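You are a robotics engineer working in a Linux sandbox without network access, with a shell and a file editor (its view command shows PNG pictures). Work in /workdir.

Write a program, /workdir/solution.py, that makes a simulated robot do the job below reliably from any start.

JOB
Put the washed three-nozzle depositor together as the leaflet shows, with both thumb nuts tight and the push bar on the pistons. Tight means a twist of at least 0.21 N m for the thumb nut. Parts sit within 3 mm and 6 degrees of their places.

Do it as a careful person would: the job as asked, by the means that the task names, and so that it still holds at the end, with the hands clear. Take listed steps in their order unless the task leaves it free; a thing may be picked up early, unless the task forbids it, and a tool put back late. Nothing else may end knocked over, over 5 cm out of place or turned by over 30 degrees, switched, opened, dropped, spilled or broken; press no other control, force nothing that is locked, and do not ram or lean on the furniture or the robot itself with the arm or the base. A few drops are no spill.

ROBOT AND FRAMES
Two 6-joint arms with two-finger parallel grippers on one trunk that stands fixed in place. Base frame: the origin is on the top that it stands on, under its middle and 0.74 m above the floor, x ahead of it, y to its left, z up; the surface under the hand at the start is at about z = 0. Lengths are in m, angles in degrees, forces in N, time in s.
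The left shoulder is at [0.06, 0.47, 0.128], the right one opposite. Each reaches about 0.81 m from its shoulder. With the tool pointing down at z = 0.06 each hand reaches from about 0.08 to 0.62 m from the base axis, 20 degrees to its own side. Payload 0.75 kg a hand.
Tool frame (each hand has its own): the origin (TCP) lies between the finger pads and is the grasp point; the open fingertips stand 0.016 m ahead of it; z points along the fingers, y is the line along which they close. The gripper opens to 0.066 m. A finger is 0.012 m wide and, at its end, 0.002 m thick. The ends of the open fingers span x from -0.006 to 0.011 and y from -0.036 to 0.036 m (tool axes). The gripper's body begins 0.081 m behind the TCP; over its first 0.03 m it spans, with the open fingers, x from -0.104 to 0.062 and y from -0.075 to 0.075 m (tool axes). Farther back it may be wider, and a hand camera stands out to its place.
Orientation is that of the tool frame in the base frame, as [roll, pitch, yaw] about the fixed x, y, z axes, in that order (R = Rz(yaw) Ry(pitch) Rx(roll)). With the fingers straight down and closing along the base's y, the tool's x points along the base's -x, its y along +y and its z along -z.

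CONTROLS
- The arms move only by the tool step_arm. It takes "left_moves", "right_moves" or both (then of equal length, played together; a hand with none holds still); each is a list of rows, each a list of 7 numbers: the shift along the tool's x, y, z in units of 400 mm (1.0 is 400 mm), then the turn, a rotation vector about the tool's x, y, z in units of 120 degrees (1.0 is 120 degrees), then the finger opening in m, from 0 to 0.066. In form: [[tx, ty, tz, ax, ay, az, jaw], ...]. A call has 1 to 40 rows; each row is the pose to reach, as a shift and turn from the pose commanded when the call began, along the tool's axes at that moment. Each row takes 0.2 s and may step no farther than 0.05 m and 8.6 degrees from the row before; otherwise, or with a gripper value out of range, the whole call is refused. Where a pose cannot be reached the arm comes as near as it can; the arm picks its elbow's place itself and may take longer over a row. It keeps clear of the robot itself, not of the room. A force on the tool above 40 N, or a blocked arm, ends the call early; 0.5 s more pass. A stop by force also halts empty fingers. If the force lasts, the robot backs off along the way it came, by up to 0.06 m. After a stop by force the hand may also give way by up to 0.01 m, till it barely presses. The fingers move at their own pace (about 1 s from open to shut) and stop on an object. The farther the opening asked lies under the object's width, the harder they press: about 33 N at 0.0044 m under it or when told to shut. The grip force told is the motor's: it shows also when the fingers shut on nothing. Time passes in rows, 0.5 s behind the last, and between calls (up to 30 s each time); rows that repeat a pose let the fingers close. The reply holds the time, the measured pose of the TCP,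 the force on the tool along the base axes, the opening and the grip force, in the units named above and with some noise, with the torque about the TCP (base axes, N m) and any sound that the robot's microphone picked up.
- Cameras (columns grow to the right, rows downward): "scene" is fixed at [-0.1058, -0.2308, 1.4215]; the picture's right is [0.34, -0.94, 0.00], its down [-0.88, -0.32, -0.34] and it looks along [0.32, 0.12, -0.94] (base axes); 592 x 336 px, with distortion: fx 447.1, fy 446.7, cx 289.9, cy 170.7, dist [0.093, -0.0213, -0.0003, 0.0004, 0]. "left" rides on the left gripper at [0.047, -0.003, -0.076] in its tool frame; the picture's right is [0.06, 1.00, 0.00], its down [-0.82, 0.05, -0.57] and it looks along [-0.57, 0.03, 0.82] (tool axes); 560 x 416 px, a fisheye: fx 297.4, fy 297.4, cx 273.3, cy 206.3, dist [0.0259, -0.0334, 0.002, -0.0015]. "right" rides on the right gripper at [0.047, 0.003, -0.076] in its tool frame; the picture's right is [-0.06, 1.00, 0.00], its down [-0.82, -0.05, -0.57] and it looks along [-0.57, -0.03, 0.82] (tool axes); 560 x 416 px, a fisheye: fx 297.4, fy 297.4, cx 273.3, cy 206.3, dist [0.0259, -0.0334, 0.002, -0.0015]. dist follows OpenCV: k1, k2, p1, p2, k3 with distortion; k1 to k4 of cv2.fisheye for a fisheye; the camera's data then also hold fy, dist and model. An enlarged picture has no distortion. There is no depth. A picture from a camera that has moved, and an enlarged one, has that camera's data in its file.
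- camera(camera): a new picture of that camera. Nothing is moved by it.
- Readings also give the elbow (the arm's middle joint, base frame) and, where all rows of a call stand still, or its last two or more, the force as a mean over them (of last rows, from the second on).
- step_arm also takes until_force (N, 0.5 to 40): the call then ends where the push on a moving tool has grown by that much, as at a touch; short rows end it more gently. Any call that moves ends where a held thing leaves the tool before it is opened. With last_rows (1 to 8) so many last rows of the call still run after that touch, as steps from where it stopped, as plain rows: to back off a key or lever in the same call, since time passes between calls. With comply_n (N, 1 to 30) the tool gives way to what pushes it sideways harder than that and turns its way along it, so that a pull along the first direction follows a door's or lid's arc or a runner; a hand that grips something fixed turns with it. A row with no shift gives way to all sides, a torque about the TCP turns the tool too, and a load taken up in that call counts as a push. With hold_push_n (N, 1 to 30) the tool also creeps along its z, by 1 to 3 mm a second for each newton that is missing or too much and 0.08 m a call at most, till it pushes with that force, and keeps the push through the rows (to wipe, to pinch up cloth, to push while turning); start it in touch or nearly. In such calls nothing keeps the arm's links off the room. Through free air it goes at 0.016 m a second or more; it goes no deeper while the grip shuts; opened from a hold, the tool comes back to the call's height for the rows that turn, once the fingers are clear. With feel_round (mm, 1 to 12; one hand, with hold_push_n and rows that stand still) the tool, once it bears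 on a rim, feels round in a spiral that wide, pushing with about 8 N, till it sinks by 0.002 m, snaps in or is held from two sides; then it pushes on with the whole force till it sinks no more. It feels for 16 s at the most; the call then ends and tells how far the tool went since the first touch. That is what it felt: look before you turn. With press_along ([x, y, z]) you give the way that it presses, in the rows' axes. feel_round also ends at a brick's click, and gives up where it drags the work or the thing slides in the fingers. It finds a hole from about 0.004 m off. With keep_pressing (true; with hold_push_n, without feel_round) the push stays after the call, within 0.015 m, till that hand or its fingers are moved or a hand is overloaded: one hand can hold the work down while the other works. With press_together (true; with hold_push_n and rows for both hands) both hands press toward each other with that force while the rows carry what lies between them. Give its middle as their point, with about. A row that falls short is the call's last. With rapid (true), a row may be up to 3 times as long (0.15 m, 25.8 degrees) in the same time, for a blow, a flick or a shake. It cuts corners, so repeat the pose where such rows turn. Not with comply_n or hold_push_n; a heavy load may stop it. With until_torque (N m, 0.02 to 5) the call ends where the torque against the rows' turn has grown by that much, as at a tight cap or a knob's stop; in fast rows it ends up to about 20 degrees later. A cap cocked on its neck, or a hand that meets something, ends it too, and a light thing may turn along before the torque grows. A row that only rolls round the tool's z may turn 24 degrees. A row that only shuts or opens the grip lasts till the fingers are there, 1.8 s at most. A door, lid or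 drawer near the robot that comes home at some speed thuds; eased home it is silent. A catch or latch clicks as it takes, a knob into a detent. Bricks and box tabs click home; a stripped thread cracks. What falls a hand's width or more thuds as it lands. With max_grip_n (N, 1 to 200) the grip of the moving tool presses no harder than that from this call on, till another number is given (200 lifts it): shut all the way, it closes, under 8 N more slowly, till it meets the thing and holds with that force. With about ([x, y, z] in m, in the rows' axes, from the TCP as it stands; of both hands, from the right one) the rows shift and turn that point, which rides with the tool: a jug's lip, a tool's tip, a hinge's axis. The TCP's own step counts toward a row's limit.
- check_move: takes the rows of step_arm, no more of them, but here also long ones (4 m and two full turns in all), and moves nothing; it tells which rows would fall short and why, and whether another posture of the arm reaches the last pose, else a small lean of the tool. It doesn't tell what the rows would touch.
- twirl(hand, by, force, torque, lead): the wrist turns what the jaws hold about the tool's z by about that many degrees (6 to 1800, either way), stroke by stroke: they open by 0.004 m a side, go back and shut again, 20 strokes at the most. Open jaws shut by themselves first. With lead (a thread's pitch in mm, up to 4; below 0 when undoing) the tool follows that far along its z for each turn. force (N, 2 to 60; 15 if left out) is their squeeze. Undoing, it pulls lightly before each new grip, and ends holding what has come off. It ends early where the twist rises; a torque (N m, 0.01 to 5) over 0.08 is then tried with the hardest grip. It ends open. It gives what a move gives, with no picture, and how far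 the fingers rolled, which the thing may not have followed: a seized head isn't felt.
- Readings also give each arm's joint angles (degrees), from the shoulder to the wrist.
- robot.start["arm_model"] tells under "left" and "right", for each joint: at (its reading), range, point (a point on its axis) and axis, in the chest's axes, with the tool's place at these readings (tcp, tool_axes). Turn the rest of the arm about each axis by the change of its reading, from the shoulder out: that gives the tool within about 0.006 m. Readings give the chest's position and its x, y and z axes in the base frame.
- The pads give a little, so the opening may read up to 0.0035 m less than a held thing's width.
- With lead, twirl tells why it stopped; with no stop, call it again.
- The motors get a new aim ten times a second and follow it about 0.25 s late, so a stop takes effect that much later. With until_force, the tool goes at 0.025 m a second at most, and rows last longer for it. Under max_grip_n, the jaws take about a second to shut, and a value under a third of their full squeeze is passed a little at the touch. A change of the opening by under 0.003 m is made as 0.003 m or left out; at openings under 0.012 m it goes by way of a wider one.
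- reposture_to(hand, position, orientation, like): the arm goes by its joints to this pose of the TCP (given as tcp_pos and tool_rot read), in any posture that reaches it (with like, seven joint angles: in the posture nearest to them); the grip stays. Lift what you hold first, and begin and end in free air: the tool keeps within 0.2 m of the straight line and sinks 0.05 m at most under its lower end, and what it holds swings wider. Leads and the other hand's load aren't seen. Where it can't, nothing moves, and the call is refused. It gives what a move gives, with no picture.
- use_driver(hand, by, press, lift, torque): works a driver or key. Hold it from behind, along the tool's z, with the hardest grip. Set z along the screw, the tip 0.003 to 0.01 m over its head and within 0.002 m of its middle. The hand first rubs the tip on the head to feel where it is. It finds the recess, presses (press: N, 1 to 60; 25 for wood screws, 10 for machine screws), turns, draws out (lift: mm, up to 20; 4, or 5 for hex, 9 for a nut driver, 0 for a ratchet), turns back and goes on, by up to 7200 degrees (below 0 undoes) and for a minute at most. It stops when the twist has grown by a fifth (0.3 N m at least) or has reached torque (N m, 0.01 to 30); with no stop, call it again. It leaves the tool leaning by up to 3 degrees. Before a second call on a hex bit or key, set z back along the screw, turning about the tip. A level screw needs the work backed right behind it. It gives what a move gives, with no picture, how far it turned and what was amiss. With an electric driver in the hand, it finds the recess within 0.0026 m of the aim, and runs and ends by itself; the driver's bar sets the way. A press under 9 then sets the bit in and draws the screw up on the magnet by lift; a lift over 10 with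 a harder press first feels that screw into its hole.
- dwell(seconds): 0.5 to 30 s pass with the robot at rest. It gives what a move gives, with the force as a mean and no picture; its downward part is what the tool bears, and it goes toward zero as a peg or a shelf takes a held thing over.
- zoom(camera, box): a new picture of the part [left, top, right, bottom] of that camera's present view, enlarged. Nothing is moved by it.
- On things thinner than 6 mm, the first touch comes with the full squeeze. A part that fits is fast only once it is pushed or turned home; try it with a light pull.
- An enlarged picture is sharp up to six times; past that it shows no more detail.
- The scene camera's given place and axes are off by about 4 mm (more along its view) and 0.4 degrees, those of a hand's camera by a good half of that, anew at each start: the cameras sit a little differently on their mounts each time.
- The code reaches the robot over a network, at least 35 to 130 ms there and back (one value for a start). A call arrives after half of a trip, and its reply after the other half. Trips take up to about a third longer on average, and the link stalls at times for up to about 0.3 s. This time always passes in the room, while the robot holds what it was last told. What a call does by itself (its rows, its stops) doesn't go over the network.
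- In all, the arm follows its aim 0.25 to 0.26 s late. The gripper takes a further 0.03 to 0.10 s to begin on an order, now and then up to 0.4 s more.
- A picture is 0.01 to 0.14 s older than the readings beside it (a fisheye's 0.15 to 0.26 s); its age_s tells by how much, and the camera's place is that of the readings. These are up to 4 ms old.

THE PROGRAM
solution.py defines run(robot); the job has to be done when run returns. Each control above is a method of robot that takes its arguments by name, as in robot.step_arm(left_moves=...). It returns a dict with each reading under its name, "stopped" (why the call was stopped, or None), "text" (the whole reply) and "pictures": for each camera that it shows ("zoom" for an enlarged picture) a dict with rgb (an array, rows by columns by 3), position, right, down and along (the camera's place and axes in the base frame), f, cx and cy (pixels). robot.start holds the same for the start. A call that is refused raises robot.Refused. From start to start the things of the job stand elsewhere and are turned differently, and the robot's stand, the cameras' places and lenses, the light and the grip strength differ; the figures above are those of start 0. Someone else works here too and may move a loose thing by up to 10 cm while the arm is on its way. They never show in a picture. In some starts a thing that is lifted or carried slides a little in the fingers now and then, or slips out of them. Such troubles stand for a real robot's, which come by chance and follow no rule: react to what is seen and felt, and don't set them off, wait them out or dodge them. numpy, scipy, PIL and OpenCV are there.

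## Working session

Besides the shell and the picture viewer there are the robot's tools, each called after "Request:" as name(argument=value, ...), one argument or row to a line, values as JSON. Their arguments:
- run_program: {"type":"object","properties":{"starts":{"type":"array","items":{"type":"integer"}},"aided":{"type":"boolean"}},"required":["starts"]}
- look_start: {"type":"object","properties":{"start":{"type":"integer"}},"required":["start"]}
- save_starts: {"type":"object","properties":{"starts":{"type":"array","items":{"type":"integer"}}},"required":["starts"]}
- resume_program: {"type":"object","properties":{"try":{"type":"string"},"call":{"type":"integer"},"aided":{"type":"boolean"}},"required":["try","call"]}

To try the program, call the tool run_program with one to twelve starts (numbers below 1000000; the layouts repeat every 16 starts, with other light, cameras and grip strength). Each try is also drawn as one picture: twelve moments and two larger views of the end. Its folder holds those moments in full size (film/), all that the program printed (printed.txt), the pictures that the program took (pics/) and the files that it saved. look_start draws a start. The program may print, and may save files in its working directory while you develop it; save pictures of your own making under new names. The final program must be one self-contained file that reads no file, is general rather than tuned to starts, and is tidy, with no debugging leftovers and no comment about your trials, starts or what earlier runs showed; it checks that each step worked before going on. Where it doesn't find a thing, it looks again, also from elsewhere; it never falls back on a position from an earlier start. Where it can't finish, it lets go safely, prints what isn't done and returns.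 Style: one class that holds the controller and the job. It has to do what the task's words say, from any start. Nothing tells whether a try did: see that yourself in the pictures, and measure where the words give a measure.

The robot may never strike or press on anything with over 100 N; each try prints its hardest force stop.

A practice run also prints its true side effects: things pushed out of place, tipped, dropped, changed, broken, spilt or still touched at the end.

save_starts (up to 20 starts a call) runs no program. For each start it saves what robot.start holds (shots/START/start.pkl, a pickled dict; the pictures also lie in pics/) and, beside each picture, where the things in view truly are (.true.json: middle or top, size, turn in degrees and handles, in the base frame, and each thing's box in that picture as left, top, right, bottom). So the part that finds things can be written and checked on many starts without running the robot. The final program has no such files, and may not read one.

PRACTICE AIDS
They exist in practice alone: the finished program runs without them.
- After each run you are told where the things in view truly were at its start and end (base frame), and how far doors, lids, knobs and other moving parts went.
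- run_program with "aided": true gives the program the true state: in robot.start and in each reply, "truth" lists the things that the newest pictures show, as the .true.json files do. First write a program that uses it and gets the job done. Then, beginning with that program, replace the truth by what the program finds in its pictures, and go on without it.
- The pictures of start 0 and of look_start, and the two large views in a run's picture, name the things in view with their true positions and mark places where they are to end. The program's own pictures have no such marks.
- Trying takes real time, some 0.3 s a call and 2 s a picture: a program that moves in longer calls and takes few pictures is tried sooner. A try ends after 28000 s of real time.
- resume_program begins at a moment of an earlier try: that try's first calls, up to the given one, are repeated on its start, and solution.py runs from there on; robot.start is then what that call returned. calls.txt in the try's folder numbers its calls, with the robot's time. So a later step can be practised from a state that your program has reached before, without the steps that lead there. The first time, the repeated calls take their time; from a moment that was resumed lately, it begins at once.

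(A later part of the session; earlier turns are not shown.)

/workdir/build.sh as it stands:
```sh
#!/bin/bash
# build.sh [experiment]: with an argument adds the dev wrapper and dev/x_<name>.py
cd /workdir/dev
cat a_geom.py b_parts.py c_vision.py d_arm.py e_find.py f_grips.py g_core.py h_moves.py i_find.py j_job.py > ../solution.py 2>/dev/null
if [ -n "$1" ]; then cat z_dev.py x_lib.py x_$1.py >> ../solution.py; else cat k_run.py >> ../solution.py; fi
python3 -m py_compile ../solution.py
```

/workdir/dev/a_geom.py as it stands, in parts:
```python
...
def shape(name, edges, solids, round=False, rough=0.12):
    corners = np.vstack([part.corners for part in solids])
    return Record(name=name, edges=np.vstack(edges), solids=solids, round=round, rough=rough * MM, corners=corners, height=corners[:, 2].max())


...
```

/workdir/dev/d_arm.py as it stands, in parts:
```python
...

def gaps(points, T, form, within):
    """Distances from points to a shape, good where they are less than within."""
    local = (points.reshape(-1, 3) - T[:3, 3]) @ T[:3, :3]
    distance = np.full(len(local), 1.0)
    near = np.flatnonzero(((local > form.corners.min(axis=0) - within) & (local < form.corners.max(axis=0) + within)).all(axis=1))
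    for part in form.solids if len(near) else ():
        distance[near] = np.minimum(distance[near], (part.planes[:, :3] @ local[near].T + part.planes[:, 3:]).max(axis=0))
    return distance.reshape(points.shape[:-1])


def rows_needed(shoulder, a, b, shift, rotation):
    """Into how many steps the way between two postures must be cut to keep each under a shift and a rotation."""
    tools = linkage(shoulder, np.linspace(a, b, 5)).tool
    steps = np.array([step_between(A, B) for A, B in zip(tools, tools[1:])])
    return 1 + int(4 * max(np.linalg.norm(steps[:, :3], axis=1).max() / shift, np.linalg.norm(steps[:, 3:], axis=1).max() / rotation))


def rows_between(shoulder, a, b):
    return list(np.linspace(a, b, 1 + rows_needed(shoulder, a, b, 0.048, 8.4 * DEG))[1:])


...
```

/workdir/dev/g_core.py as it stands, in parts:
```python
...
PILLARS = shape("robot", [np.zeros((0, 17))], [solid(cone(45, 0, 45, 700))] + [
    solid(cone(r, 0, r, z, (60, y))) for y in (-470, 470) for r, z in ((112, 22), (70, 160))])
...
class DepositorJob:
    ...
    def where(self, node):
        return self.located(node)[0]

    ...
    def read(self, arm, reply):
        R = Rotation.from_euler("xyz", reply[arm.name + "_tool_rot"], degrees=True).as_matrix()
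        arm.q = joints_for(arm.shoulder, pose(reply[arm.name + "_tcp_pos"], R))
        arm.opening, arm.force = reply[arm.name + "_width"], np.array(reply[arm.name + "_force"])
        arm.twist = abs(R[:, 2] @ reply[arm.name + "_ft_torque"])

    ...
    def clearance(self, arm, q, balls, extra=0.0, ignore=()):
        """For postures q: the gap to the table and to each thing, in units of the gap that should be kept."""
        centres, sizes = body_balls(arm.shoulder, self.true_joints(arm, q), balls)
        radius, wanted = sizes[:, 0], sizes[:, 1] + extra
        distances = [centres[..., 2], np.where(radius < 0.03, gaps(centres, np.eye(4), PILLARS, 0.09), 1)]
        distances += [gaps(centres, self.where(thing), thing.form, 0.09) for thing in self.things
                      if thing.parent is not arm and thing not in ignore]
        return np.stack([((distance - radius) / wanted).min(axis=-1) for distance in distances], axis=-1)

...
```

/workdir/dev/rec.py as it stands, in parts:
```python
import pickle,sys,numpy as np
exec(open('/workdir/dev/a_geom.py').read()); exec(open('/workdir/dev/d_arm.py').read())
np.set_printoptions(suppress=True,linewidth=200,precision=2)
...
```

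```bash
cd /workdir && cat dev/h_moves.py dev/i_find.py dev/j_job.py
```

```text
    # ------------------------------------------------------------ choosing how to move a part

    def place(self, seat):
        return self.where(self.frame) @ seat.pose if seat.on_frame else seat.pose

    def holds(self, form, T, rise, ignore=()):
        """For each arm and grip: the cost of holding a part at T, lifting it by rise and backing off, and the tool's pose."""
        grips = GRIPS[form.name]
        tools = T @ spins_of(form)[:, None] @ np.array([grip.tool for grip in grips])
        back = -tools[..., :3, 2] * np.array([grip.back for grip in grips])[:, None]
        stages = np.stack([poses(tools[..., :3, 3] + shift, tools[..., :3, :3]) for shift in (0, back / 2, back, Z * rise)])
        costs = []
        for arm in self.arms:
            q = self.joints(arm, stages)
            cost = np.maximum(strain(q[0]), 0.5 * strain(q).max(axis=0))
            cost[(np.abs(q - q[0]).max(axis=(0, -1)) > 0.8) | (tools[..., 2, 2] > 0.1)] = np.inf
            fine = np.isfinite(cost)
            if fine.any():
                room = self.clearance(arm, q[:3, fine], hand_balls(grips[0].opening / MM), ignore=ignore).min(axis=0)
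                cost[fine] += np.where(room.min(axis=-1) < 0.3, np.inf, 0.4 * ((2.5 - room).clip(0) ** 2).sum(axis=-1))
            costs.append(cost)
        return np.min(costs, axis=1), tools[np.argmin(costs, axis=1), np.arange(len(grips))]

    def stances(self, thing):
        """The poses that a thing may be said to have: some parts are the same either way up."""
        T, form = self.where(thing), thing.form
        flipped = T @ pose(Z * form.height, turn(X * np.pi))
        if not form.round:
            return [T if T[2, 2] > 0 else flipped]
        return [axial_pose(each[:3, 3], each[:3, 2]) for each in ([T, flipped] if form is BARREL else [T])]

    def room_for(self, thing, T):
        """The least gap between the other things and this one, were it at each of the poses T."""
        points = balls_of(thing.form)[:, :3] @ np.swapaxes(T[..., :3, :3], -1, -2) + T[..., None, :3, 3]
        others = [(self.where(other), other.form) for other in self.things if thing not in (other, other.parent)]
        return np.min([gaps(points, *other, 0.06).min(axis=-1) for other in others + [(np.eye(4), PILLARS)]], axis=0)

    def rests(self, thing):
        """Free places on the table for a thing: some between the arms, and one near each."""
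        spots = np.array(box(np.arange(0.1, 0.5, 0.025), np.arange(-0.45, 0.46, 0.025), (0,)))
        ways = rests_of(thing.form)
        candidates = poses(spots[:, None] + ways[:, :3, 3], ways[:, :3, :3])
        room = self.room_for(thing, candidates)
        free = room > 0.025
        crowding = 2 * (0.06 - room.max(axis=1)).clip(0)
        reach = np.array([np.linalg.norm((spots - arm.shoulder)[:, :2], axis=1) for arm in self.arms])
        chosen = []
        for rank, count in ((reach.max(axis=0), 5), (abs(reach[0] - 0.36), 1), (abs(reach[1] - 0.36), 1)):
            for _ in range(count):
                taken = (np.linalg.norm(spots[:, None] - spots[chosen], axis=2) < 0.045).any(axis=1)
                chosen.append(np.where(free.any(axis=1) & ~taken, rank + crowding, np.inf).argmin())
        return [Record(pose=T, entry=0.0, on_frame=False) for T in candidates[chosen][free[chosen]]]

    def route(self, thing, seat, by_table):
        """The cheapest way to take a thing to its seat, or first to a rest from where it can better be taken there."""
        form, stances = thing.form, self.stances(thing)
        grips = GRIPS[form.name]
        own = np.array([grip.cost + grip.failures for grip in grips])
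        picks = [self.holds(form, stance, 0.04) for stance in stances]
        picking = np.min([cost for cost, _ in picks], axis=0) + own

        def leg(to, cost, tools, later):
            a, k = np.unravel_index((picking + cost).argmin(), cost.shape)
            s = np.argmin([costs[a, k] for costs, _ in picks])
            return Record(cost=(picking + cost)[a, k] + later, thing=thing, arm=self.arms[a], grip=grips[k],
                          stance=stances[s], tool=picks[s][1][a, k], seat=to, end=tools[a, k])

        seating, tools = self.holds(form, self.place(seat), seat.entry + 0.02, [thing])
        if form is NUT:
            seating += [12 * grip.tilt ** 2 for grip in grips]
        best = leg(seat, seating, tools, 0)
        if by_table and best.cost > picking.min() + seating.min() + RELAY:
            for rest in self.rests(thing):
                resting, tools = self.holds(form, rest.pose, 0.04, [thing])
                later = min((resting + own + seating).min(), 30 + 10 * angle(rest.pose[:3, 2], Z))
                best = min(best, leg(rest, resting, tools, later + RELAY), key=lambda way: way.cost)
        return best

    # ------------------------------------------------------------ picking and placing

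    @staticmethod
    def following(form, old, new, tool):
        """Where a tool pose goes when the part that it holds goes from old to new, a round part without spinning."""
        R = swing(old[:3, 2], new[:3, 2]) @ old[:3, :3] if form.round else new[:3, :3]
        return pose(new[:3, 3], R) @ inverse(old) @ tool

    def pick(self, plan):
        """Take a thing as planned; False if it lies otherwise than the plan has it."""
        arm, grip, thing = plan.arm, plan.grip, plan.thing
        self.trouble = plan.stance[:3, 3]
        if thing.parent is None:
            self.assume(thing, plan.stance, self.covariance[thing.slot, thing.slot] + self.slacks(thing)[1])
        before = self.where(thing)
        for back in (grip.back + 0.025, grip.back):
            q = self.joints(arm, plan.tool @ pose(-Z * back))
            if np.isfinite(strain(q)):
                break
        arm.jaw = grip.opening
        self.travel(arm, q)
        if not self.look(arm, [thing])[0]:
            raise Setback(f"the {thing.form.name} is no longer where it was")
        goal = self.following(thing.form, before, self.where(thing), plan.tool)
        if np.linalg.norm(apply(goal, grip.pinch) - apply(plan.tool, grip.pinch)) > 0.012:
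            return False
        self.line(arm, goal @ pose(-Z * (grip.back - 0.004)))
        self.settle(arm, goal @ pose(-Z * (grip.back - 0.004)), grip.pinch, 2.5 * MM)
        if not self.line(arm, goal @ pose(-Z * 0.004)):
            self.settle(arm, goal, grip.pinch, 1.0 * MM)
            self.grip(arm, 0)
        if arm.jaw > 0 or abs(arm.opening - grip.width + 2 * MM) > 4 * MM:
            grip.failures += 1
            self.grip(arm, grip.opening)
            self.line(arm, goal @ pose(-Z * grip.back))
            raise Setback(f"the fingers missed the {thing.form.name}")
        arm.held, thing.grip = thing, grip
        in_hand = squeezed(thing.form, inverse(self.where(arm)) @ self.where(thing), grip)
        self.assume(thing, in_hand, spread_of(0.3, 0.5), arm)
        self.loosen(thing, 2 * self.slacks(thing)[1])
        return True

    def tool_over(self, plan, height):
        """The tool pose, close to the planned one, that holds the part at a height over its seat."""
        form, planned = plan.thing.form, plan.end @ plan.thing.pose
        target = shifted(self.place(plan.seat), Z * height)
        if not form.round and planned[:3, 0] @ target[:3, 0] < 0:
            target = target @ flat_pose(0, 0, np.pi)
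        return self.following(form, planned, target, plan.end)

    def height(self, plan):
        return self.where(plan.thing)[2, 3] - self.place(plan.seat)[2, 3]

    def look_at_seat(self, arm, seat, things):
        """Look at a seat and at things near it, and fit the frame by itself or by its plate; True if all are seen."""
        points = [apply(self.where(thing), thing.form.corners) for thing in things]
        points.append(self.place(seat)[:3, 3] + box((-0.04, 0.04), (-0.04, 0.04), (seat.entry,)))
        marks = [self.frame] + [each.thing for each in self.seats if each.form is PLATE and each.thing] if seat.on_frame else []
        seen = self.look(arm, marks + things, np.vstack(points))
        return all(seen[len(marks):]) and (any(seen[:len(marks)]) or not marks)

    def line_up(self, plan):
        """Bring the held part just over its entry, by looking at both."""
        arm, entry = plan.arm, plan.seat.entry
        for height in (entry + 0.007, entry + 0.004):
            if not self.look_at_seat(arm, plan.seat, [plan.thing]):
                raise Setback(f"the {plan.thing.form.name} or its place can't be made out")
            self.settle(arm, self.tool_over(plan, height), plan.thing.pose[:3, 3], np.array([1, 1, 2.5]) * MM)

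    def lower(self, plan):
        """Take the held part down till it bears. Below its entry it is steered only if nothing else keeps it upright."""
        arm, entry, form = plan.arm, plan.seat.entry, plan.thing.form
        stalls, sliding, height = 0, np.inf, self.height(plan)
        while stalls < (1 if height < 2 * MM and form is not BAR else 3) and height > -3 * MM:
            step = np.clip(0.3 * min(height, abs(height - entry)), 3.5 * MM, 10 * MM)
            steered = height > entry or form in (PISTON, BAR)
            goal = self.tool_over(plan, height - step) if steered else shifted(self.where(arm), -Z * step)
            if self.line(arm, goal, afresh=False):
                break
            stalls, height = (stalls + 1) * (height - self.height(plan) < 0.8 * MM), self.height(plan)
            sliding = min(sliding, arm.force[2])
            if stalls and arm.force[2] > max(sliding, 4) + 8:
                break

    def feel(self, arm):
        """Feel round with the held part for the hole under it."""
        self.send(arm, [np.eye(4)] * 3, hold_push_n=8, feel_round=3, press_along=[*map(float, -self.where(arm)[2, :3])])
        arm.aim = arm.q

    def let_go(self, arm):
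        """Open the hand and back it off from what it held."""
        thing, arm.held = arm.held, None
        self.assume(thing, self.where(thing), spread_of(2, 2))
        self.grip(arm, thing.grip.opening)
        self.line(arm, self.where(arm) @ pose(-Z * thing.grip.back))

    def bring(self, plan):
        """Carry the held part to its seat, work it in and let go of it."""
        arm, seat, thing = plan.arm, plan.seat, plan.thing
        away = np.linalg.norm((self.where(thing) - self.place(seat))[:2, 3])
        inside = seat.on_frame and away < 0.008 and self.height(plan) < 0.55 * seat.entry
        if inside:
            self.line(arm, self.tool_over(plan, self.height(plan) + 2 * MM))
            self.lower(plan)
        else:
            self.line(arm, shifted(self.where(arm), Z * 0.04))
            self.travel(arm, self.joints(arm, self.tool_over(plan, seat.entry + 0.02)))
            self.trouble = self.place(seat)[:3, 3]
        for _ in range(0 if inside else 5):
            self.line_up(plan)
            self.lower(plan)
            if seat.on_frame and self.height(plan) > 0.55 * seat.entry:
                self.feel(arm)
            if not seat.on_frame or self.height(plan) < 0.55 * seat.entry:
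                inside = True
                break
            self.line(arm, shifted(self.where(arm), Z * (seat.entry + 0.015 - self.height(plan))))
            self.loosen(self.frame, self.slacks(self.frame)[1])
        if not inside:
            raise Setback(f"the {thing.form.name} won't go into its place")
        self.let_go(arm)

    def check_seat(self, arm, seat, thing):
        """Look whether a thing sits in its seat, and note it there if it does."""
        form = thing.form
        lift = THREAD if form is NUT else 0
        self.assume(thing, shifted(seat.pose, Z * lift), spread_of((0.5, 0.5, 1.5), 1.5 if form in (PISTON, BAR) else 0.7), self.frame)
        if form is BAR:
            self.loosen(thing, spread_of((3, 3, 0), 0))
        self.loosen(self.frame, self.slacks(self.frame)[0])
        if not self.look_at_seat(arm, seat, [thing]):
            self.assume(thing, self.where(thing), spread_of(5, 5))
            raise Setback(f"the {form.name} doesn't show in its place")
        top = apply(inverse(seat.pose) @ thing.pose, Z * form.height) - Z * (form.height + lift)
        if np.linalg.norm(top[:2]) < 2.5 * MM and top[2] < 2.5 * MM and angle(thing.pose[:3, 2], Z) < 4 * DEG:
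            seat.thing = thing
            if form not in (PISTON, BAR):
                self.assume(thing, shifted(seat.pose, Z * lift), spread_of((0.4, 0.4, 0.1), (0.1, 0.1, 0.3)), self.frame)

    # ------------------------------------------------------------ finding things

    def vantage(self, point, used=(), distance=0.36):
        """An arm and a posture that look down on a point, from another side than the used ways of looking."""
        tilt, heading, roll = np.radians(box((2, 15, 30, 45), range(0, 360, 30), range(0, 360, 30))).T
        R = about(Z, heading) @ about(Y, -tilt) @ about(Z, roll - heading) @ DOWN
        tools = poses(point - R[..., 2] * (distance - 0.076) - R[..., 0] * 0.047, R)
        cost = 1.5 * tilt ** 2 + 0.3 * np.sin(roll) ** 2 + sum(2 * np.exp(-((R[..., 2] - way) ** 2).sum(axis=1) / 0.12) for way in used)
        best = Record(cost=np.inf)
        for arm in self.arms:
            q = self.joints(arm, tools)
            total = cost + 0.3 * strain(q) + 0.1 * np.abs(q - arm.q).sum(axis=1) + 0.3 * arm.parked
            few = np.argsort(total)[:60]
            total = total[few] + np.where(self.clearance(arm, q[few], hand_balls(WIDE_OPEN), 0.02).min(axis=1) < 1, np.inf, 0)
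            if total.min() < best.cost:
                k = few[total.argmin()]
                best = Record(cost=total.min(), arm=arm, q=q[k], way=R[k, :, 2])
        return best

    def overview(self, vantage):
        """Go to a vantage and take a picture of all that the fingers don't hide."""
        arm = vantage.arm
        arm.jaw = WIDE_OPEN * MM
        self.travel(arm, vantage.q)
        return self.view(arm, apply(self.where(arm.camera), 0.3 * np.array(box((-0.72, 0.72), (-1.5, -0.06), (1,)))), 0)

    # ------------------------------------------------------------ the frame

    def stud_costs(self, T):
        """For frame poses T: how hard it is for each arm to turn a nut on each stud."""
        tops = np.stack([(T @ (x * MM, 0, 0.172, 1))[..., :3] for x in STUDS], axis=-2)
        q = np.stack([self.joints(arm, poses(tops, DOWN)) for arm in self.arms])
        near_trunk = ((0.19 - np.linalg.norm(tops[..., :2], axis=-1)).clip(0) / 0.04) ** 2
        return 2 * strain(q * (1, 1, 1, 1, 1, 0)) + near_trunk

    def awkwardness(self, T):
        """For frame poses T: a cost of putting on the nuts, which lie on the left, and the plate and bar, on the right."""
        left, right = self.stud_costs(T)
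        cost = np.minimum(left, right + 0.4).sum(axis=-1)
        for form, height in ((PLATE, 0.175), (BAR, 0.215)):
            grips = GRIPS[form.name]
            tools = T[:, None, None] @ pose(Z * height) @ spins_of(form)[:, None] @ np.array([grip.tool for grip in grips])
            left, right = [(strain(self.joints(arm, tools)) + [grip.cost for grip in grips]).min(axis=(1, 2)) for arm in self.arms]
            cost += np.minimum(left + 2 * RELAY, right)
        return np.minimum(cost, 100)

    def frame_move(self):
        """A plan to slide the frame to where the hands can work on it with ease; None if it had better stay."""
        T, grips = self.where(self.frame), GRIPS[FRAME.name]
        start = np.array([*T[:2, 3], yaw_of(T)])
        goals = np.array(box(np.arange(0.18, 0.35, 0.015), np.arange(-0.02, 0.09, 0.015), start[2] + np.radians(np.arange(-100, 101, 10))))

        def flat(rows):
            return poses(rows * (1, 1, 0), about(Z, rows[..., 2]))

        costs = self.awkwardness(flat(goals)) + 0.8 + np.abs(goals - start) @ (2, 2, 0.4)
        least, best = self.awkwardness(T[None])[0], None
        for k in np.argsort(costs)[:400]:
            if costs[k] >= least:
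                break
            path = flat(np.linspace(start, goals[k], 8))
            room = self.room_for(self.frame, path)
            if room.min() < min(room[0], 0.012) or room[-1] < 0.015:
                continue
            tools = path[:, None, None] @ spins_of(FRAME)[:, None] @ np.array([grip.tool for grip in grips])
            for arm in self.arms:
                q = self.joints(arm, tools)
                cost = costs[k] + 30 * max(0.04 - room[-1], 0) + 0.3 * strain(q).max(axis=0) + [grip.cost + grip.failures for grip in grips]
                cost[(np.abs(np.diff(q, axis=0)).max(axis=(0, -1)) > 0.6) | (np.abs(q[..., 5]).max(axis=0) > 140 * DEG)] = np.inf
                fine = cost < least
                if fine.any():
                    cost[fine] += np.where(self.clearance(arm, q[0, fine], hand_balls(WIDE_OPEN)).min(axis=-1) < 0.8, np.inf, 0)
                spin, g = np.unravel_index(cost.argmin(), cost.shape)
                if cost[spin, g] < least:
                    least, best = cost[spin, g], Record(thing=self.frame, arm=arm, grip=grips[g], stance=T, tool=tools[0, spin, g],
                                                        end=tools[-1, spin, g], seat=Record(pose=path[-1], on_frame=False))
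        return best

    def slide_frame(self, plan):
        """Ease the frame's weight and slide it. It twists in the fingers, so it is looked at and the hand goes on."""
        arm, frame, nominal = plan.arm, self.frame, self.frame.pose
        self.line(arm, shifted(self.where(arm), Z * 0.008))
        for _ in range(3):
            if self.line(arm, self.tool_over(plan, 0.008), step=0.004):
                break
            to_origin = carried(plan.grip.pinch, frame.pose[:3, 3])
            upright = self.where(arm)[2, :3]
            twist = spread_of(2, 1.5)
            twist[3:, 3:] += np.outer(upright, upright) * (10 * DEG) ** 2
            self.loosen(frame, to_origin @ twist @ to_origin.T)
            self.look(arm, [frame])
            miss = step_between(self.where(frame), self.where(frame) @ inverse(frame.pose) @ inverse(self.where(arm))
                                @ self.tool_over(plan, 0) @ frame.pose)
            if np.linalg.norm(miss[:2]) < 0.006 and abs(miss[5]) < 4 * DEG:
                break
        T = self.where(frame)
        T = flat_pose(*T[:2, 3], yaw_of(T))
        self.line(arm, shifted(self.where(arm), -Z * 0.008))
        self.line(arm, T @ inverse(nominal))
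        self.let_go(arm)
        self.assume(frame, T, spread_of((3, 3, 0.3), (0.1, 0.1, 3)))
        if not self.look(arm, [frame])[0]:
            raise Setback("the frame isn't where it was put")

    def set_frame(self):
        for _ in range(4):
            plan = self.frame_move()
            if plan is None:
                return
            if self.pick(plan):
                self.slide_frame(plan)

    # ------------------------------------------------------------ the nuts

    def roll(self, arm, by, step=23 * DEG, axis=0.0, lead=0.0, **options):
        """Turn the wrist about a line along the tool's z, at x = axis, advancing by lead for each turn."""
        while abs(by) > 1e-6:
            part = np.clip(by, -min(170 * DEG, 39 * step), min(170 * DEG, 39 * step))
            angles = np.linspace(0, part, 2 + int(abs(part) / step))[1:]
            stopped = self.send(arm, poses(X * axis + Z * lead * angles[:, None] / (2 * np.pi), about(Z, angles)) @ pose(-X * axis), **options)
            if stopped:
                return stopped
            by -= part
        return None

    def reach_nut(self, seat):
        """Put the open fingers of the better arm round a nut; gives the arm and the wrist's free range."""
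        nut, side = seat.thing, int(seat.pose[0, 3] > 0)
        arm = self.arms[np.argmin(self.stud_costs(self.where(self.frame))[:, side])]
        self.trouble = self.where(nut)[:3, 3]
        rolls = np.radians(np.arange(-160, 161, 10))
        q = np.tile(self.joints(arm, pose(self.place(seat)[:3, 3] + Z * NUT_GRIP, DOWN)), (len(rolls), 1))
        q[:, 5] = rolls
        free = np.isfinite(strain(q)) & (self.clearance(arm, q, hand_balls(44), ignore=[nut]).min(axis=1) > 0.5)
        runs = np.flatnonzero(np.diff(np.r_[False, free, False])).reshape(-1, 2) - (0, 1)
        if not len(runs) or np.diff(runs).max() < 6:
            raise Setback("a stud is out of reach")
        first, last = rolls[runs[np.diff(runs).argmax()]]
        q = self.joints(arm, pose(self.where(nut)[:3, 3] + Z * (NUT_GRIP + 0.028), DOWN))
        arm.jaw = 44 * MM
        self.travel(arm, np.r_[q[:5], first].clip(LOWEST, HIGHEST))
        self.centre_on(arm, seat, 0, 0.02, 2 * MM)
        self.line(arm, shifted(self.where(arm), -Z * 0.018))
        return arm, first, last

    def centre_on(self, arm, seat, axis, above, tolerance):
        """Look at the frame, which creeps while the nuts are turned, and set the hand upright over a nut."""
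        self.loosen(self.frame, self.slacks(self.frame)[0])
        if not self.look_at_seat(arm, seat, []):
            raise Setback("the frame is no longer where it was")
        R = self.where(arm)[:3, :3]
        goal = pose(self.where(seat.thing)[:3, 3] + Z * (NUT_GRIP + above), swing(R[:, 2], -Z) @ R) @ pose(-X * axis)
        self.line(arm, goal)
        self.settle(arm, goal, np.zeros(3), np.array([1, 1, 1.6]) * tolerance)

    def stroke(self, arm, seat, first, by, force, **options):
        """Take a nut anew at that roll of the wrist and turn it down; gives why the turn ended early, if it did."""
        nut, axis = seat.thing, (PAD_MIDDLE if force > 10 else 1.5) * MM
        self.grip(arm, 40 * MM)
        self.roll(arm, first - arm.aim[5])
        self.centre_on(arm, seat, axis, 0, 0.7 * MM)
        self.grip(arm, 0, force)
        if not 24 * MM < arm.opening < 32 * MM:
            raise Setback("the fingers missed a thumb nut")
        before = arm.q[5]
        stopped = self.roll(arm, by, axis=axis, lead=PITCH, **options)
        nut.pose[2, 3] = max(nut.pose[2, 3] - 0.985 * PITCH * (arm.q[5] - before) / (2 * np.pi), seat.pose[2, 3])
        return stopped

    def leave_nut(self, arm):
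        self.grip(arm, 44 * MM)
        self.line(arm, shifted(self.where(arm), Z * 0.028))

    def run_down(self, seat):
        """Turn a nut, by count, till just short of the plate, which one nut alone would tip up."""
        arm, first, last = self.reach_nut(seat)
        while (gap := seat.thing.pose[2, 3] - seat.pose[2, 3] - 0.4 * MM) > 0.1 * MM:
            if self.stroke(arm, seat, first, min(last - first, gap / PITCH * 2 * np.pi), 10, until_torque=0.15):
                break
        self.leave_nut(arm)

    def tighten(self, seat, twist):
        """Turn a nut on till the wrist, which adds its own friction, reads that twist."""
        arm, first, last = self.reach_nut(seat)
        for _ in range(int(6 * np.pi / (last - first)) + 1):
            if self.stroke(arm, seat, first, last - first - 30 * DEG, 200, step=4 * DEG, until_torque=max(twist - 0.12, 0.1)):
                for _ in range(10):
                    if min(arm.twist, self.steady_twist(arm)) >= twist:
                        return self.leave_nut(arm)
                    self.roll(arm, 3 * DEG, axis=PAD_MIDDLE * MM)
        self.leave_nut(arm)
        raise Setback("a thumb nut doesn't come tight")

    def steady_twist(self, arm):
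        self.take(self.robot.dwell(seconds=0.5))
        return arm.twist

    # ------------------------------------------------------------ the job

    def install(self, form):
        """Fill the seats for one kind of part, those farthest from where the parts lie first."""
        for _ in range(20):
            empty = [seat for seat in self.seats if seat.form is form and not seat.thing]
            if not empty:
                return
            things = [thing for thing in self.things if thing.form is form and thing not in [seat.thing for seat in self.seats]]
            if not things:
                raise Setback(f"a {form.name} is missing")
            seat = max(empty, key=lambda seat: self.place(seat)[1, 3] * -np.sign(self.where(things[0])[1, 3]))
            for thing in things:
                if thing.parent:
                    seat, things = min(empty, key=lambda seat: abs(seat.pose[0, 3] - thing.pose[0, 3])), [thing]
                    break
            thing = min(things, key=lambda thing: self.route(thing, seat, False).cost)
            plan = self.route(thing, seat, not thing.parent)
            if not np.isfinite(plan.cost):
                self.trouble = self.where(thing)[:3, 3]
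                raise Setback(f"a {form.name} is out of reach")
            if not self.pick(plan):
                continue
            self.bring(plan)
            if plan.seat is seat:
                self.check_seat(plan.arm, seat, thing)
            elif not self.look(plan.arm, [thing])[0]:
                raise Setback(f"the {form.name} didn't stay where it was put")
        raise Setback(f"a {form.name} won't sit right")

    def recover(self):
        """Free the hands and look round again."""
        for arm in self.arms:
            thing = arm.held
            if thing and thing is not self.frame and arm.opening > EMPTY:
                self.put_aside(arm)
            elif thing:
                self.trouble = self.where(thing)[:3, 3]
                self.let_go(arm)
            elif arm.jaw == 0:
                self.leave_nut(arm)
        self.survey(self.trouble)

    def put_aside(self, arm):
        """Set the held part down on the table as gently as its grip allows."""
        thing, index = arm.held, self.arms.index(arm)
        k = GRIPS[thing.form.name].index(thing.grip)
        thing.grip.failures += 0.5
        options = [(self.holds(thing.form, rest.pose, 0.04, [thing]), rest) for rest in self.rests(thing)]
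        (cost, tools), rest = min(options, key=lambda option: option[0][0][index, k])
        plan = Record(arm=arm, thing=thing, seat=rest, end=tools[index, k])
        if np.isfinite(cost[index, k]):
            self.line(arm, shifted(self.where(arm), Z * 0.04))
            self.travel(arm, self.joints(arm, self.tool_over(plan, 0.04)))
            self.lower(plan)
        self.trouble = self.where(thing)[:3, 3]
        self.let_go(arm)

    def persist(self, step):
        """Do a step, taking stock after each setback; False if it fails time and again."""
        for attempt in range(8):
            try:
                if attempt:
                    self.recover()
                step()
                return True
            except (Setback, self.robot.Refused) as setback:
                print(f"Setback: {setback}.")
        return False

    def steps(self):
        first, second = [seat for seat in self.seats if seat.form is NUT]
        return [("finding the parts", self.survey),
                ("standing the frame within reach", self.set_frame),
                ("the nozzles", lambda: self.install(NOZZLE)),
                ("the barrels", lambda: self.install(BARREL)),
                ("the clamp plate", lambda: self.install(PLATE)),
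                ("the thumb nuts", lambda: self.install(NUT)),
                ("running down the first nut", lambda: self.run_down(first)),
                ("running down the second nut", lambda: self.run_down(second)),
                ("snugging the second nut", lambda: self.tighten(second, SNUG)),
                ("tightening the first nut", lambda: self.tighten(first, TIGHT)),
                ("tightening the second nut", lambda: self.tighten(second, TIGHT)),
                ("the pistons", lambda: self.install(PISTON)),
                ("the push bar", lambda: self.install(BAR))]

    def assemble(self):
        steps = self.steps()
        while steps and self.persist(steps[0][1]):
            steps.pop(0)
        self.persist(self.stand_clear)
        print("Not done: " + ", ".join(name for name, _ in steps) + "." if steps else "The depositor is put together.")

    def stand_clear(self):
        if any(arm.jaw == 0 for arm in self.arms):
            raise Setback("a hand is still shut")
        for arm in self.arms:
            self.park(arm)
```

```bash
cd /workdir && cat dev/z_dev.py dev/x_lib.py dev/x_all.py dev/x_survey.py dev/plan_check.py dev/k_run.py
```

```text
# ================================================================ development only
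import pickle, os, time, traceback
np.set_printoptions(suppress=True, linewidth=200, precision=2)
SHAPES={'depositor frame':FRAME,'depositor nozzle':NOZZLE,'depositor barrel':BARREL,'depositor piston':PISTON,'clamp plate':PLATE,'push bar':BAR,'thumb nut':NUT,'barrel drainer':LEFT_DRAINER,'piston drainer':RIGHT_DRAINER,'depositor leaflet':LEAFLET}
def true_pose(t):
    R=turn(Z*t['yaw']*DEG)@turn(X*t['tilt']*DEG); return pose(np.array(t['centre'])-R[:,2]*t['size'][2]/2,R)
LOG=open('log.txt','w'); REC=open('rec.pkl','wb')
def log(*a,**k): print(*a,file=LOG,flush=True)
class Spy:
    def __init__(s,r): s.r=r; s.start=r.start; s.Refused=r.Refused; s.n=0; s.last=r.start; s.truth=r.start.get('truth'); s.clock=0
    def __getattr__(s,name):
        def call(**k):
            s.n+=1; out=getattr(s.r,name)(**k); s.last=out; s.clock=out.get('clock',s.clock)
            if out.get('pictures'): s.picture=list(out['pictures'].values())[0]; s.truth=out.get('truth')
            if out.get('stopped') or 'sound' in out['text'] or 'short' in out['text'] or name=='twirl':
                log(f'  [{s.n}] {name}:',' | '.join(l for l in out['text'].split('\n') if not l.startswith(('left_','right_','chest','left joints','right joints','clock','truth')))[:600])
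            return out
        return call
class Dev(DepositorJob):
    def __init__(s,robot):
        s.shot=None; s.t0=time.time(); s.cpu0=time.process_time(); os.makedirs('v',exist_ok=True)
        if 'scene' in (robot.start.get('pictures') or {}): super().__init__(Spy(robot))
        else: s.robot=Spy(robot)
    def say(s,*a): log(f'[{s.robot.n} t{s.robot.clock:.0f} r{time.time()-s.t0:.0f} c{time.process_time()-s.cpu0:.0f}]',*a,flush=True)
    def flush(s):
        if s.shot is None: return
        n,arm,v,p,items,cam,notes=s.shot; s.shot=None
        im=p['rgb'].copy(); bodies=[(T,f.solids) for T,f in items]
        for T,f in items:
            at=project(v,cam,apply(T,f.edges[visible_edges(v,cam,T,f.edges,bodies,pitch=6,most=500),:3]))[0]
            for x,y in at: cv2.circle(im,(int(x*16),int(y*16)),12,(0,255,0),-1,cv2.LINE_AA,4)
        cv2.imwrite(f'v/{n:04d}.jpg',im[...,::-1],[1,85])
        pickle.dump(dict({k:x for k,x in p.items() if k!='rgb'},n=n,hand=arm,items=[(T,f.name) for T,f in items],cam=cam,truth=s.robot.truth,**s.extra,jpg=cv2.imencode('.jpg',p['rgb'][...,::-1],[1,96])[1]),open(f'v/{n:04d}.pkl','wb'))
        log(f'  view {n} {arm} f{v.f:.0f}',' '.join(notes),flush=True)
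    def note_view(s,arm,text=None):
        n,a,v,p,_,_,notes=s.shot
        s.shot=(n,a,v,p,[(s.where(t),t.form) for t in s.things+[arm.hand]],s.where(arm.camera),notes+([text] if text else []))
        s.extra=dict(q=arm.q,errors=arm.errors.copy(),opening=arm.opening,tool=s.where(arm),mount=arm.camera.pose,held=arm.held and arm.held.form.name)
    def view(s,arm,*a,**k):
        s.flush(); v=super().view(arm,*a,**k); s.shot=(s.robot.n,arm.name,v,s.robot.picture,None,None,[]); s.note_view(arm); return v
    def take(s,reply): s.flush(); return super().take(reply)
    def send(s,arm,moves,**o):
        r=super().send(arm,moves,**o); l=s.robot.last
        pickle.dump(dict(n=s.robot.n,arm=arm.name,aim=arm.aim,q=arm.q,F=arm.force,M=l[arm.name+'_ft_torque'],stopped=r,o=o),REC); REC.flush()
        if 'hold_push_n' in o: log('  ',l['text'].split('clock')[0][:400],[x for x in l['text'].split('\n') if not x.startswith(('left','right','chest','clock','truth'))])
        return r
    def measure(s,view,arm,thing,*a,**k):
        rel=lambda: inverse(s.where(arm.camera))@s.where(thing)
        before=rel(); r=super().measure(view,arm,thing,*a,**k); after=rel()
        if r is not None and s.shot and s.shot[2] is view:
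            rot=angle(before[:3,2],after[:3,2]) if thing.form.round else np.linalg.norm(step_between(before,after)[3:])
            s.note_view(arm,f'{thing.form.name[:8]}:{r:.2f}({np.linalg.norm(after[:3,3]-before[:3,3])*1e3:.1f},{rot/DEG:.1f})')
        return r
    def versus(s,thing):
        T=s.where(thing); c=T[:3,3]+T[:3,2]*thing.form.height/2
        ts=[t for t in s.robot.truth or [] if t['name'] in SHAPES and SHAPES[t['name']].name==thing.form.name]
        if not ts: return ''
        t=min(ts,key=lambda t:np.linalg.norm(c-t['centre'])); return f"{thing.form.name} est {c*1e3} tilt {angle(T[:3,2],Z)/DEG:.1f} yaw {yaw_of(T)/DEG:.1f} true {t['centre']} tilt {t['tilt']} yaw {t['yaw']}"
    def save(s,name='state.pkl'):
        s.flush(); d={k:v for k,v in s.__dict__.items() if k not in('robot','shot','t0','cpu0','extra')}
        P=pickle.Pickler(open(name,'wb')); P.persistent_id=lambda o: 'Record' if o is Record else o.name if isinstance(o,Record) and hasattr(o,'edges') and (o.name=='hand' or o in SHAPES.values()) else None; P.dump(d); s.say('saved',name)
    def load(s,name):
        U=type('U',(pickle.Unpickler,),{'find_class':lambda u,m,n:Record if n in('SimpleNamespace','Record') else pickle.Unpickler.find_class(u,m,n)})(open(name,'rb')); U.persistent_load=lambda n:Record if n=='Record' else {f.name:f for f in list(SHAPES.values())+[hand_shape(66)]}[n]; s.__dict__.update(U.load()); s.take(s.robot.start)
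    def survey(s,near=None):
        if REAL: return super().survey(near)
        spots=[(.34,.30),(.22,.42),(.47,.40),(.48,.14),(.25,.08),(.34,-.26),(.25,-.08),(.48,-.14),(.47,-.40),(.22,-.42)] if near is None else [near[:2]]*2
        used=[]; done=[]
        if near is not None:
            for t in list(s.things):
                if t.parent is None and t.form.name not in LANDMARKS and np.linalg.norm(s.where(t)[:2,3]-near[:2])<.15 and t.form is not LEAFLET: s.forget(t)
        for x,y in spots:
            van=s.vantage(np.array([x,y,.02]),used if near is not None else ()); used.append(van.way); arm=van.arm; v=s.overview(van)
            for t in s.robot.truth:
                f=SHAPES[t['name']]; T=true_pose(t); cov=spread_of((.5,.5,.3),(.1,.1,.4)) if t['tilt']==0 else spread_of(3,8)
                mid=lambda o:apply(s.where(o),Z*f.height/2); same=[o for o in s.things if o.form is f]
                if f.name in LANDMARKS+('leaflet',) and same:
                    if np.linalg.norm(mid(same[0])-t['centre'])>.008 and f is not LEAFLET: s.assume(same[0],T,cov)
                elif not any(np.linalg.norm(mid(o)-t['centre'])<.012 for o in same):
                    o=s.new_thing(f,T,cov)
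                    if f is FRAME: s.frame=o
            order=sorted([t for t in s.things if t.form in (FRAME,LEFT_DRAINER,RIGHT_DRAINER,PLATE)],key=lambda t:np.linalg.norm(s.where(t)[:2,3]-(x,y)))
            for t in order: s.measure(v,arm,t)
            s.measure(v,arm,arm.hand)
            for t in s.things:
                if t not in order and t.form is not LEAFLET and t.parent is None: s.measure(v,arm,t)
    def line(s,arm,goal,*a,**k):
        r=super().line(arm,goal,*a,**k); p=getattr(s,'tracing',None)
        if p: LOG.write('(%.1f %.1f %.1f|%d) '%(*(inverse(s.place(p.seat))@s.where(p.thing))[:3,3]*1e3,arm.force[2]))
        return r
    def lower(s,p):
        s.tracing=p
        try: super().lower(p)
        finally: s.tracing=None
        s.say('lowered %.1f'%(s.height(p)*1e3),'elbow %.0f'%(p.arm.q[2]/DEG))
    def pick(s,p):
        s.say('PICK',p.thing.form.name,p.arm.name,'tilt %.0f'%(p.grip.tilt/DEG),'z %.0f'%(apply(p.grip.tool,p.grip.pinch)[2]*1e3),'cost %.2f'%getattr(p,'cost',0),'from',p.stance[:3,3]*1e3,'%.0f'%(angle(p.stance[:3,2],Z)/DEG),'to',s.place(p.seat)[:3,3]*1e3,'' if p.seat.on_frame else 'TABLE %.0f'%(yaw_of(p.seat.pose)/DEG))
        r=super().pick(p); s.say('picked',r,p.arm.opening); return r
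    def check_seat(s,arm,seat,t):
        try: super().check_seat(arm,seat,t)
        finally: s.say('SEAT',seat.thing is t,s.versus(t))
    def slide_frame(s,p): super().slide_frame(p); s.say(s.versus(s.frame),'awk',s.awkwardness(s.where(s.frame)[None]))
    def stroke(s,arm,seat,first,by,force,**o):
        r=super().stroke(arm,seat,first,by,force,**o); s.say('stroke',arm.name,'%.0f of %.0f gap %.1f twist %.2f w %.1f'%((arm.q[5]-first)/DEG,by/DEG,seat.thing.pose[2,3]*1e3-150,arm.twist,arm.opening*1e3),s.versus(seat.thing).split('true')[-1]); return r
    def steady_twist(s,arm): a=arm.twist; r=super().steady_twist(arm); LOG.write('tw %.0f %.2f %.2f; '%(arm.q[5]/DEG,a,r)); return r
    def persist(s,step):
        def logged():
            try: step()
            except Exception as e: s.say('SETBACK',repr(e)); raise
        r=super().persist(logged); s.stepno=getattr(s,'stepno',0)+1; s.save(f'step{s.stepno}.pkl'); return r
REAL=False
def aim(s,arm,x,y,z=0.3,yaw=0,pitch=0):
    T=pose((x,y,z),turn(Z*yaw*DEG)@turn(-Y*pitch*DEG)@DOWN); s.travel(arm,s.joints(arm,T))
def of(s,form): return [t for t in s.things if t.form.name==form.name]
def run(robot):
    s=Dev(robot)
    try: main(s)
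    except Exception: log(traceback.format_exc()); s.flush()
def resume(s,path):
    s.load(path); k=s.stepno; steps=s.steps; s.steps=lambda:steps()[k:]; Dev.steps=lambda s:DepositorJob.steps(s)[k:]; del s.steps; s.assemble()
def main(s): s.assemble()
def main(s): s.survey(); s.save()
import json,pickle,sys,time,os
os.chdir('/tmp'); exec(open('/workdir/solution.py').read())
for st in map(int,sys.argv[1:]):
    th={}
    for c in ['scene','left','right']:
        for t in json.load(open(f'/workdir/shots/{st}/pics/000_{c}.true.json'))['things']: th[(t['name'],tuple(t['centre']))]=t
    s=DepositorJob(Record(start=pickle.load(open(f'/workdir/shots/{st}/start.pkl','rb'))))
    for t in th.values(): s.new_thing(SHAPES[t['name']],true_pose(t),spread_of(1,1))
    s.frame=of(s,FRAME)[0]; t0=time.process_time(); T=s.where(s.frame); a0=s.awkwardness(T[None])[0]; p=s.frame_move()
    txt=f'{st}: n{len(th)} frame {T[:2,3]*1e3} {yaw_of(T)/DEG:.0f} awk {a0:.1f}'
    if p: s.frame.pose=T2=p.seat.pose; txt+=f' -> {T2[:2,3]*1e3} by {step_between(T,T2)[5]/DEG:.0f} ={yaw_of(T2)/DEG%180:.0f} {p.arm.name} awk {s.awkwardness(T2[None])[0]:.1f}'
    print(txt,s.stud_costs(s.where(s.frame)).T.ravel(),f'{time.process_time()-t0:.1f}s'); txt='    '
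    for form,*_ in LEAFLET_STEPS:
        for k in range(8):
            empty=[x for x in s.seats if x.form is form and not x.thing]; things=[t for t in s.things if t.form is form and not t.parent]
            if not empty or not things: break
            seat=max(empty,key=lambda seat:s.place(seat)[1,3]*-np.sign(s.where(things[0])[1,3]))
            t=min(things,key=lambda t:s.route(t,seat,False).cost); p=s.route(t,seat,True)
            txt+=f"{form.name.split()[-1][:3]}{angle(p.stance[:3,2],Z)/DEG:.0f}:{p.arm.name[0]}{p.grip.tilt/DEG:.0f}={p.cost:.1f}"
            if not np.isfinite(p.cost): txt+=f'@{p.stance[:3,3]}{p.stance[:3,2]} '; s.forget(t); continue
            if p.seat is seat: seat.thing=t; t.parent=s.frame; t.pose=seat.pose
            else: t.pose=p.seat.pose; txt+=f'>T{(t.pose[:2,3]*100).round()}'
            txt+=' '
    print(txt,f'{time.process_time()-t0:.0f}s',flush=True)


def run(robot):
    DepositorJob(robot).assemble()
```

```bash
cd /workdir && ./build.sh all && cd /workdir && OMP_NUM_THREADS=1 OPENBLAS_NUM_THREADS=1 python3 -m cProfile -s tottime dev/plan_check.py 3 2>&1 | head -40; env | grep -i thread
```

```text
3: n16 frame [319.  38.] -64 awk 1.8 [0.    inf  inf 0.52] 1.4s
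    noz0:l15=0.4 noz0:l0=0.3 noz0:l15=0.3 bar0:l-15=0.1 bar0:l0=0.0 bar0:l0=0.0 pla0:r30=0.3 nut0:l15=2.3>T[18.  0.] nut0:r0=0.8 nut11:l15=1.2 pis0:r45=0.6 pis0:r-30=0.5 pis95:r60=1.6 bar0:r40=0.6  36s
         2811255 function calls (2794851 primitive calls) in 37.468 seconds

   Ordered by: internal time

   ncalls  tottime  percall  cumtime  percall filename:lineno(function)
     5643   21.819    0.004   30.401    0.005 <string>:626(gaps)
    37822    8.432    0.000    8.432    0.000 {method 'reduce' of 'numpy.ufunc' objects}
      254    0.757    0.003   33.241    0.131 <string>:985(clearance)
     6198    0.692    0.000    1.017    0.000 <string>:558(about)
      254    0.408    0.002    0.646    0.003 <string>:617(body_balls)
       96    0.335    0.003    0.335    0.003 {method 'argsort' of 'numpy.ndarray' objects}
    14012    0.330    0.000    0.943    0.000 numeric.py:1556(cross)
      868    0.285    0.000    1.212    0.001 <string>:570(linkage)
      360    0.260    0.001    0.502    0.001 <string>:581(joints_for)
   113529    0.257    0.000    0.379    0.000 numeric.py:1420(normalize_axis_tuple)
6987/5425    0.189    0.000    1.407    0.000 <string>:809(located)
    64/61    0.175    0.003    0.186    0.003 {built-in method _imp.create_dynamic}
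     6499    0.173    0.000    0.200    0.000 numeric.py:324(full)
     6987    0.171    0.000    0.482    0.000 _shape_base_impl.py:1092(kron)
     2252    0.167    0.000    0.171    0.000 shape_base.py:380(stack)
     5643    0.159    0.000    0.159    0.000 {method 'nonzero' of 'numpy.ndarray' objects}
    42684    0.148    0.000    0.536    0.000 numeric.py:1482(moveaxis)
    39439    0.121    0.000    0.162    0.000 _twodim_base_impl.py:176(eye)
      150    0.119    0.001   34.984    0.233 <string>:1047(holds)
      716    0.115    0.000    0.115    0.000 {method 'read' of '_io.BufferedReader' objects}
    54754    0.114    0.000    0.114    0.000 {method 'reshape' of 'numpy.ndarray' objects}
      358    0.112    0.000    1.829    0.005 <string>:803(joints)
      612    0.105    0.000    0.400    0.001 <string>:592(gravity_torques)
     2105    0.087    0.000    0.134    0.000 <string>:564(poses)
    48752    0.074    0.000    0.074    0.000 {built-in method numpy.zeros}
    27948    0.073    0.000    0.189    0.000 _shape_base_impl.py:518(expand_dims)
      654    0.068    0.000    0.163    0.000 <string>:609(strain)
     6987    0.060    0.000    0.622    0.000 <string>:66(carried)
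434538/433224    0.059    0.000    0.059    0.000 {built-in method builtins.len}
      363    0.057    0.000    0.057    0.000 {built-in method marshal.loads}
    28746    0.055    0.000    0.055    0.000 {method 'astype' of 'numpy.ndarray' objects}
    378/1    0.047    0.000   37.470   37.470 {built-in method builtins.exec}
    16146    0.047    0.000    2.857    0.000 {method 'max' of 'numpy.ndarray' objects}
```

```bash
cd /workdir && python3 - <<'E'
import re
p='dev/d_arm.py'; s=open(p).read()
old=s[s.index('def gaps('):s.index('def rows_needed')]
new='''def gaps(points, T, form, within):
    """Distances from points to a shape, good where they are less than within (one number, or one for each point)."""
    local = T[:3, :3].T @ points.reshape(-1, 3).T - (T[:3, 3] @ T[:3, :3])[:, None]
    distance = np.broadcast_to(within, points.shape[:-1]).flatten()
    near = np.flatnonzero(outside_of(local, form.corners) < distance)
    local = local[:, near]
    for part in form.solids if len(near) else ():
        close = outside_of(local, part.corners) < distance[near]
        to_part = (part.planes[:, :3] @ local[:, close] + part.planes[:, 3:]).max(axis=0, initial=-1)
        distance[near[close]] = np.minimum(distance[near[close]], to_part)
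    return distance.reshape(points.shape[:-1])


def outside_of(columns, corners):
    """How far points, given as columns, lie outside the box round the corners."""
    low, high = corners.min(axis=0)[:, None], corners.max(axis=0)[:, None]
    return (np.abs(columns - (low + high) / 2) - (high - low) / 2).max(axis=0)


'''
s=s.replace(old,new); open(p,'w').write(s)
p='dev/g_core.py'; s=open(p).read()
old=s[s.index('        distances = [centres[..., 2], np.where'):s.index('        return np.stack([((distance - radius)')]
new='''        within = radius + 2.5 * wanted
        distances = [centres[..., 2], np.where(radius < 0.03, gaps(centres, np.eye(4), PILLARS, within), 1)]
        distances += [gaps(centres, self.where(thing), thing.form, within) for thing in self.things
                      if thing.parent is not arm and thing not in ignore]
'''
s=s.replace(old,new); open(p,'w').write(s)
E
./build.sh all && OMP_NUM_THREADS=1 OPENBLAS_NUM_THREADS=1 python3 -m cProfile -s tottime dev/plan_check.py 3 2>&1 | head -14; time python3 dev/plan_check.py 3
```

```text
3: n16 frame [319.  38.] -64 awk 1.8 [0.    inf  inf 0.52] 1.1s
    noz0:l15=0.4 noz0:l0=0.3 noz0:l15=0.3 bar0:l-15=0.1 bar0:l0=0.0 bar0:l0=0.0 pla0:r30=0.3 nut0:l15=2.3>T[18.  0.] nut0:r0=0.8 nut11:l15=1.2 pis0:r45=0.6 pis0:r-30=0.5 pis95:r60=1.6 bar0:r40=0.6  16s
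         2947722 function calls (2931314 primitive calls) in 17.033 seconds

   Ordered by: internal time

   ncalls  tottime  percall  cumtime  percall filename:lineno(function)
    62175    3.827    0.000    3.827    0.000 {method 'reduce' of 'numpy.ufunc' objects}
    14153    3.673    0.000    7.101    0.001 <string>:639(outside_of)
     5643    3.501    0.001   11.067    0.002 <string>:626(gaps)
      254    0.648    0.003   13.475    0.053 <string>:994(clearance)
     6198    0.596    0.000    0.885    0.000 <string>:558(about)
      254    0.441    0.002    0.653    0.003 <string>:617(body_balls)
       96    0.266    0.003    0.266    0.003 {method 'argsort' of 'numpy.ndarray' objects}
3: n16 frame [319.  38.] -64 awk 1.8 [0.    inf  inf 0.52] 0.9s
    noz0:l15=0.4 noz0:l0=0.3 noz0:l15=0.3 bar0:l-15=0.1 bar0:l0=0.0 bar0:l0=0.0 pla0:r30=0.3 nut0:l15=2.3>T[18.  0.] nut0:r0=0.8 nut11:l15=1.2 pis0:r45=0.6 pis0:r-30=0.5 pis95:r60=1.6 bar0:r40=0.6  25s
real	0m15.839s
user	0m23.182s
sys	0m3.080s
```

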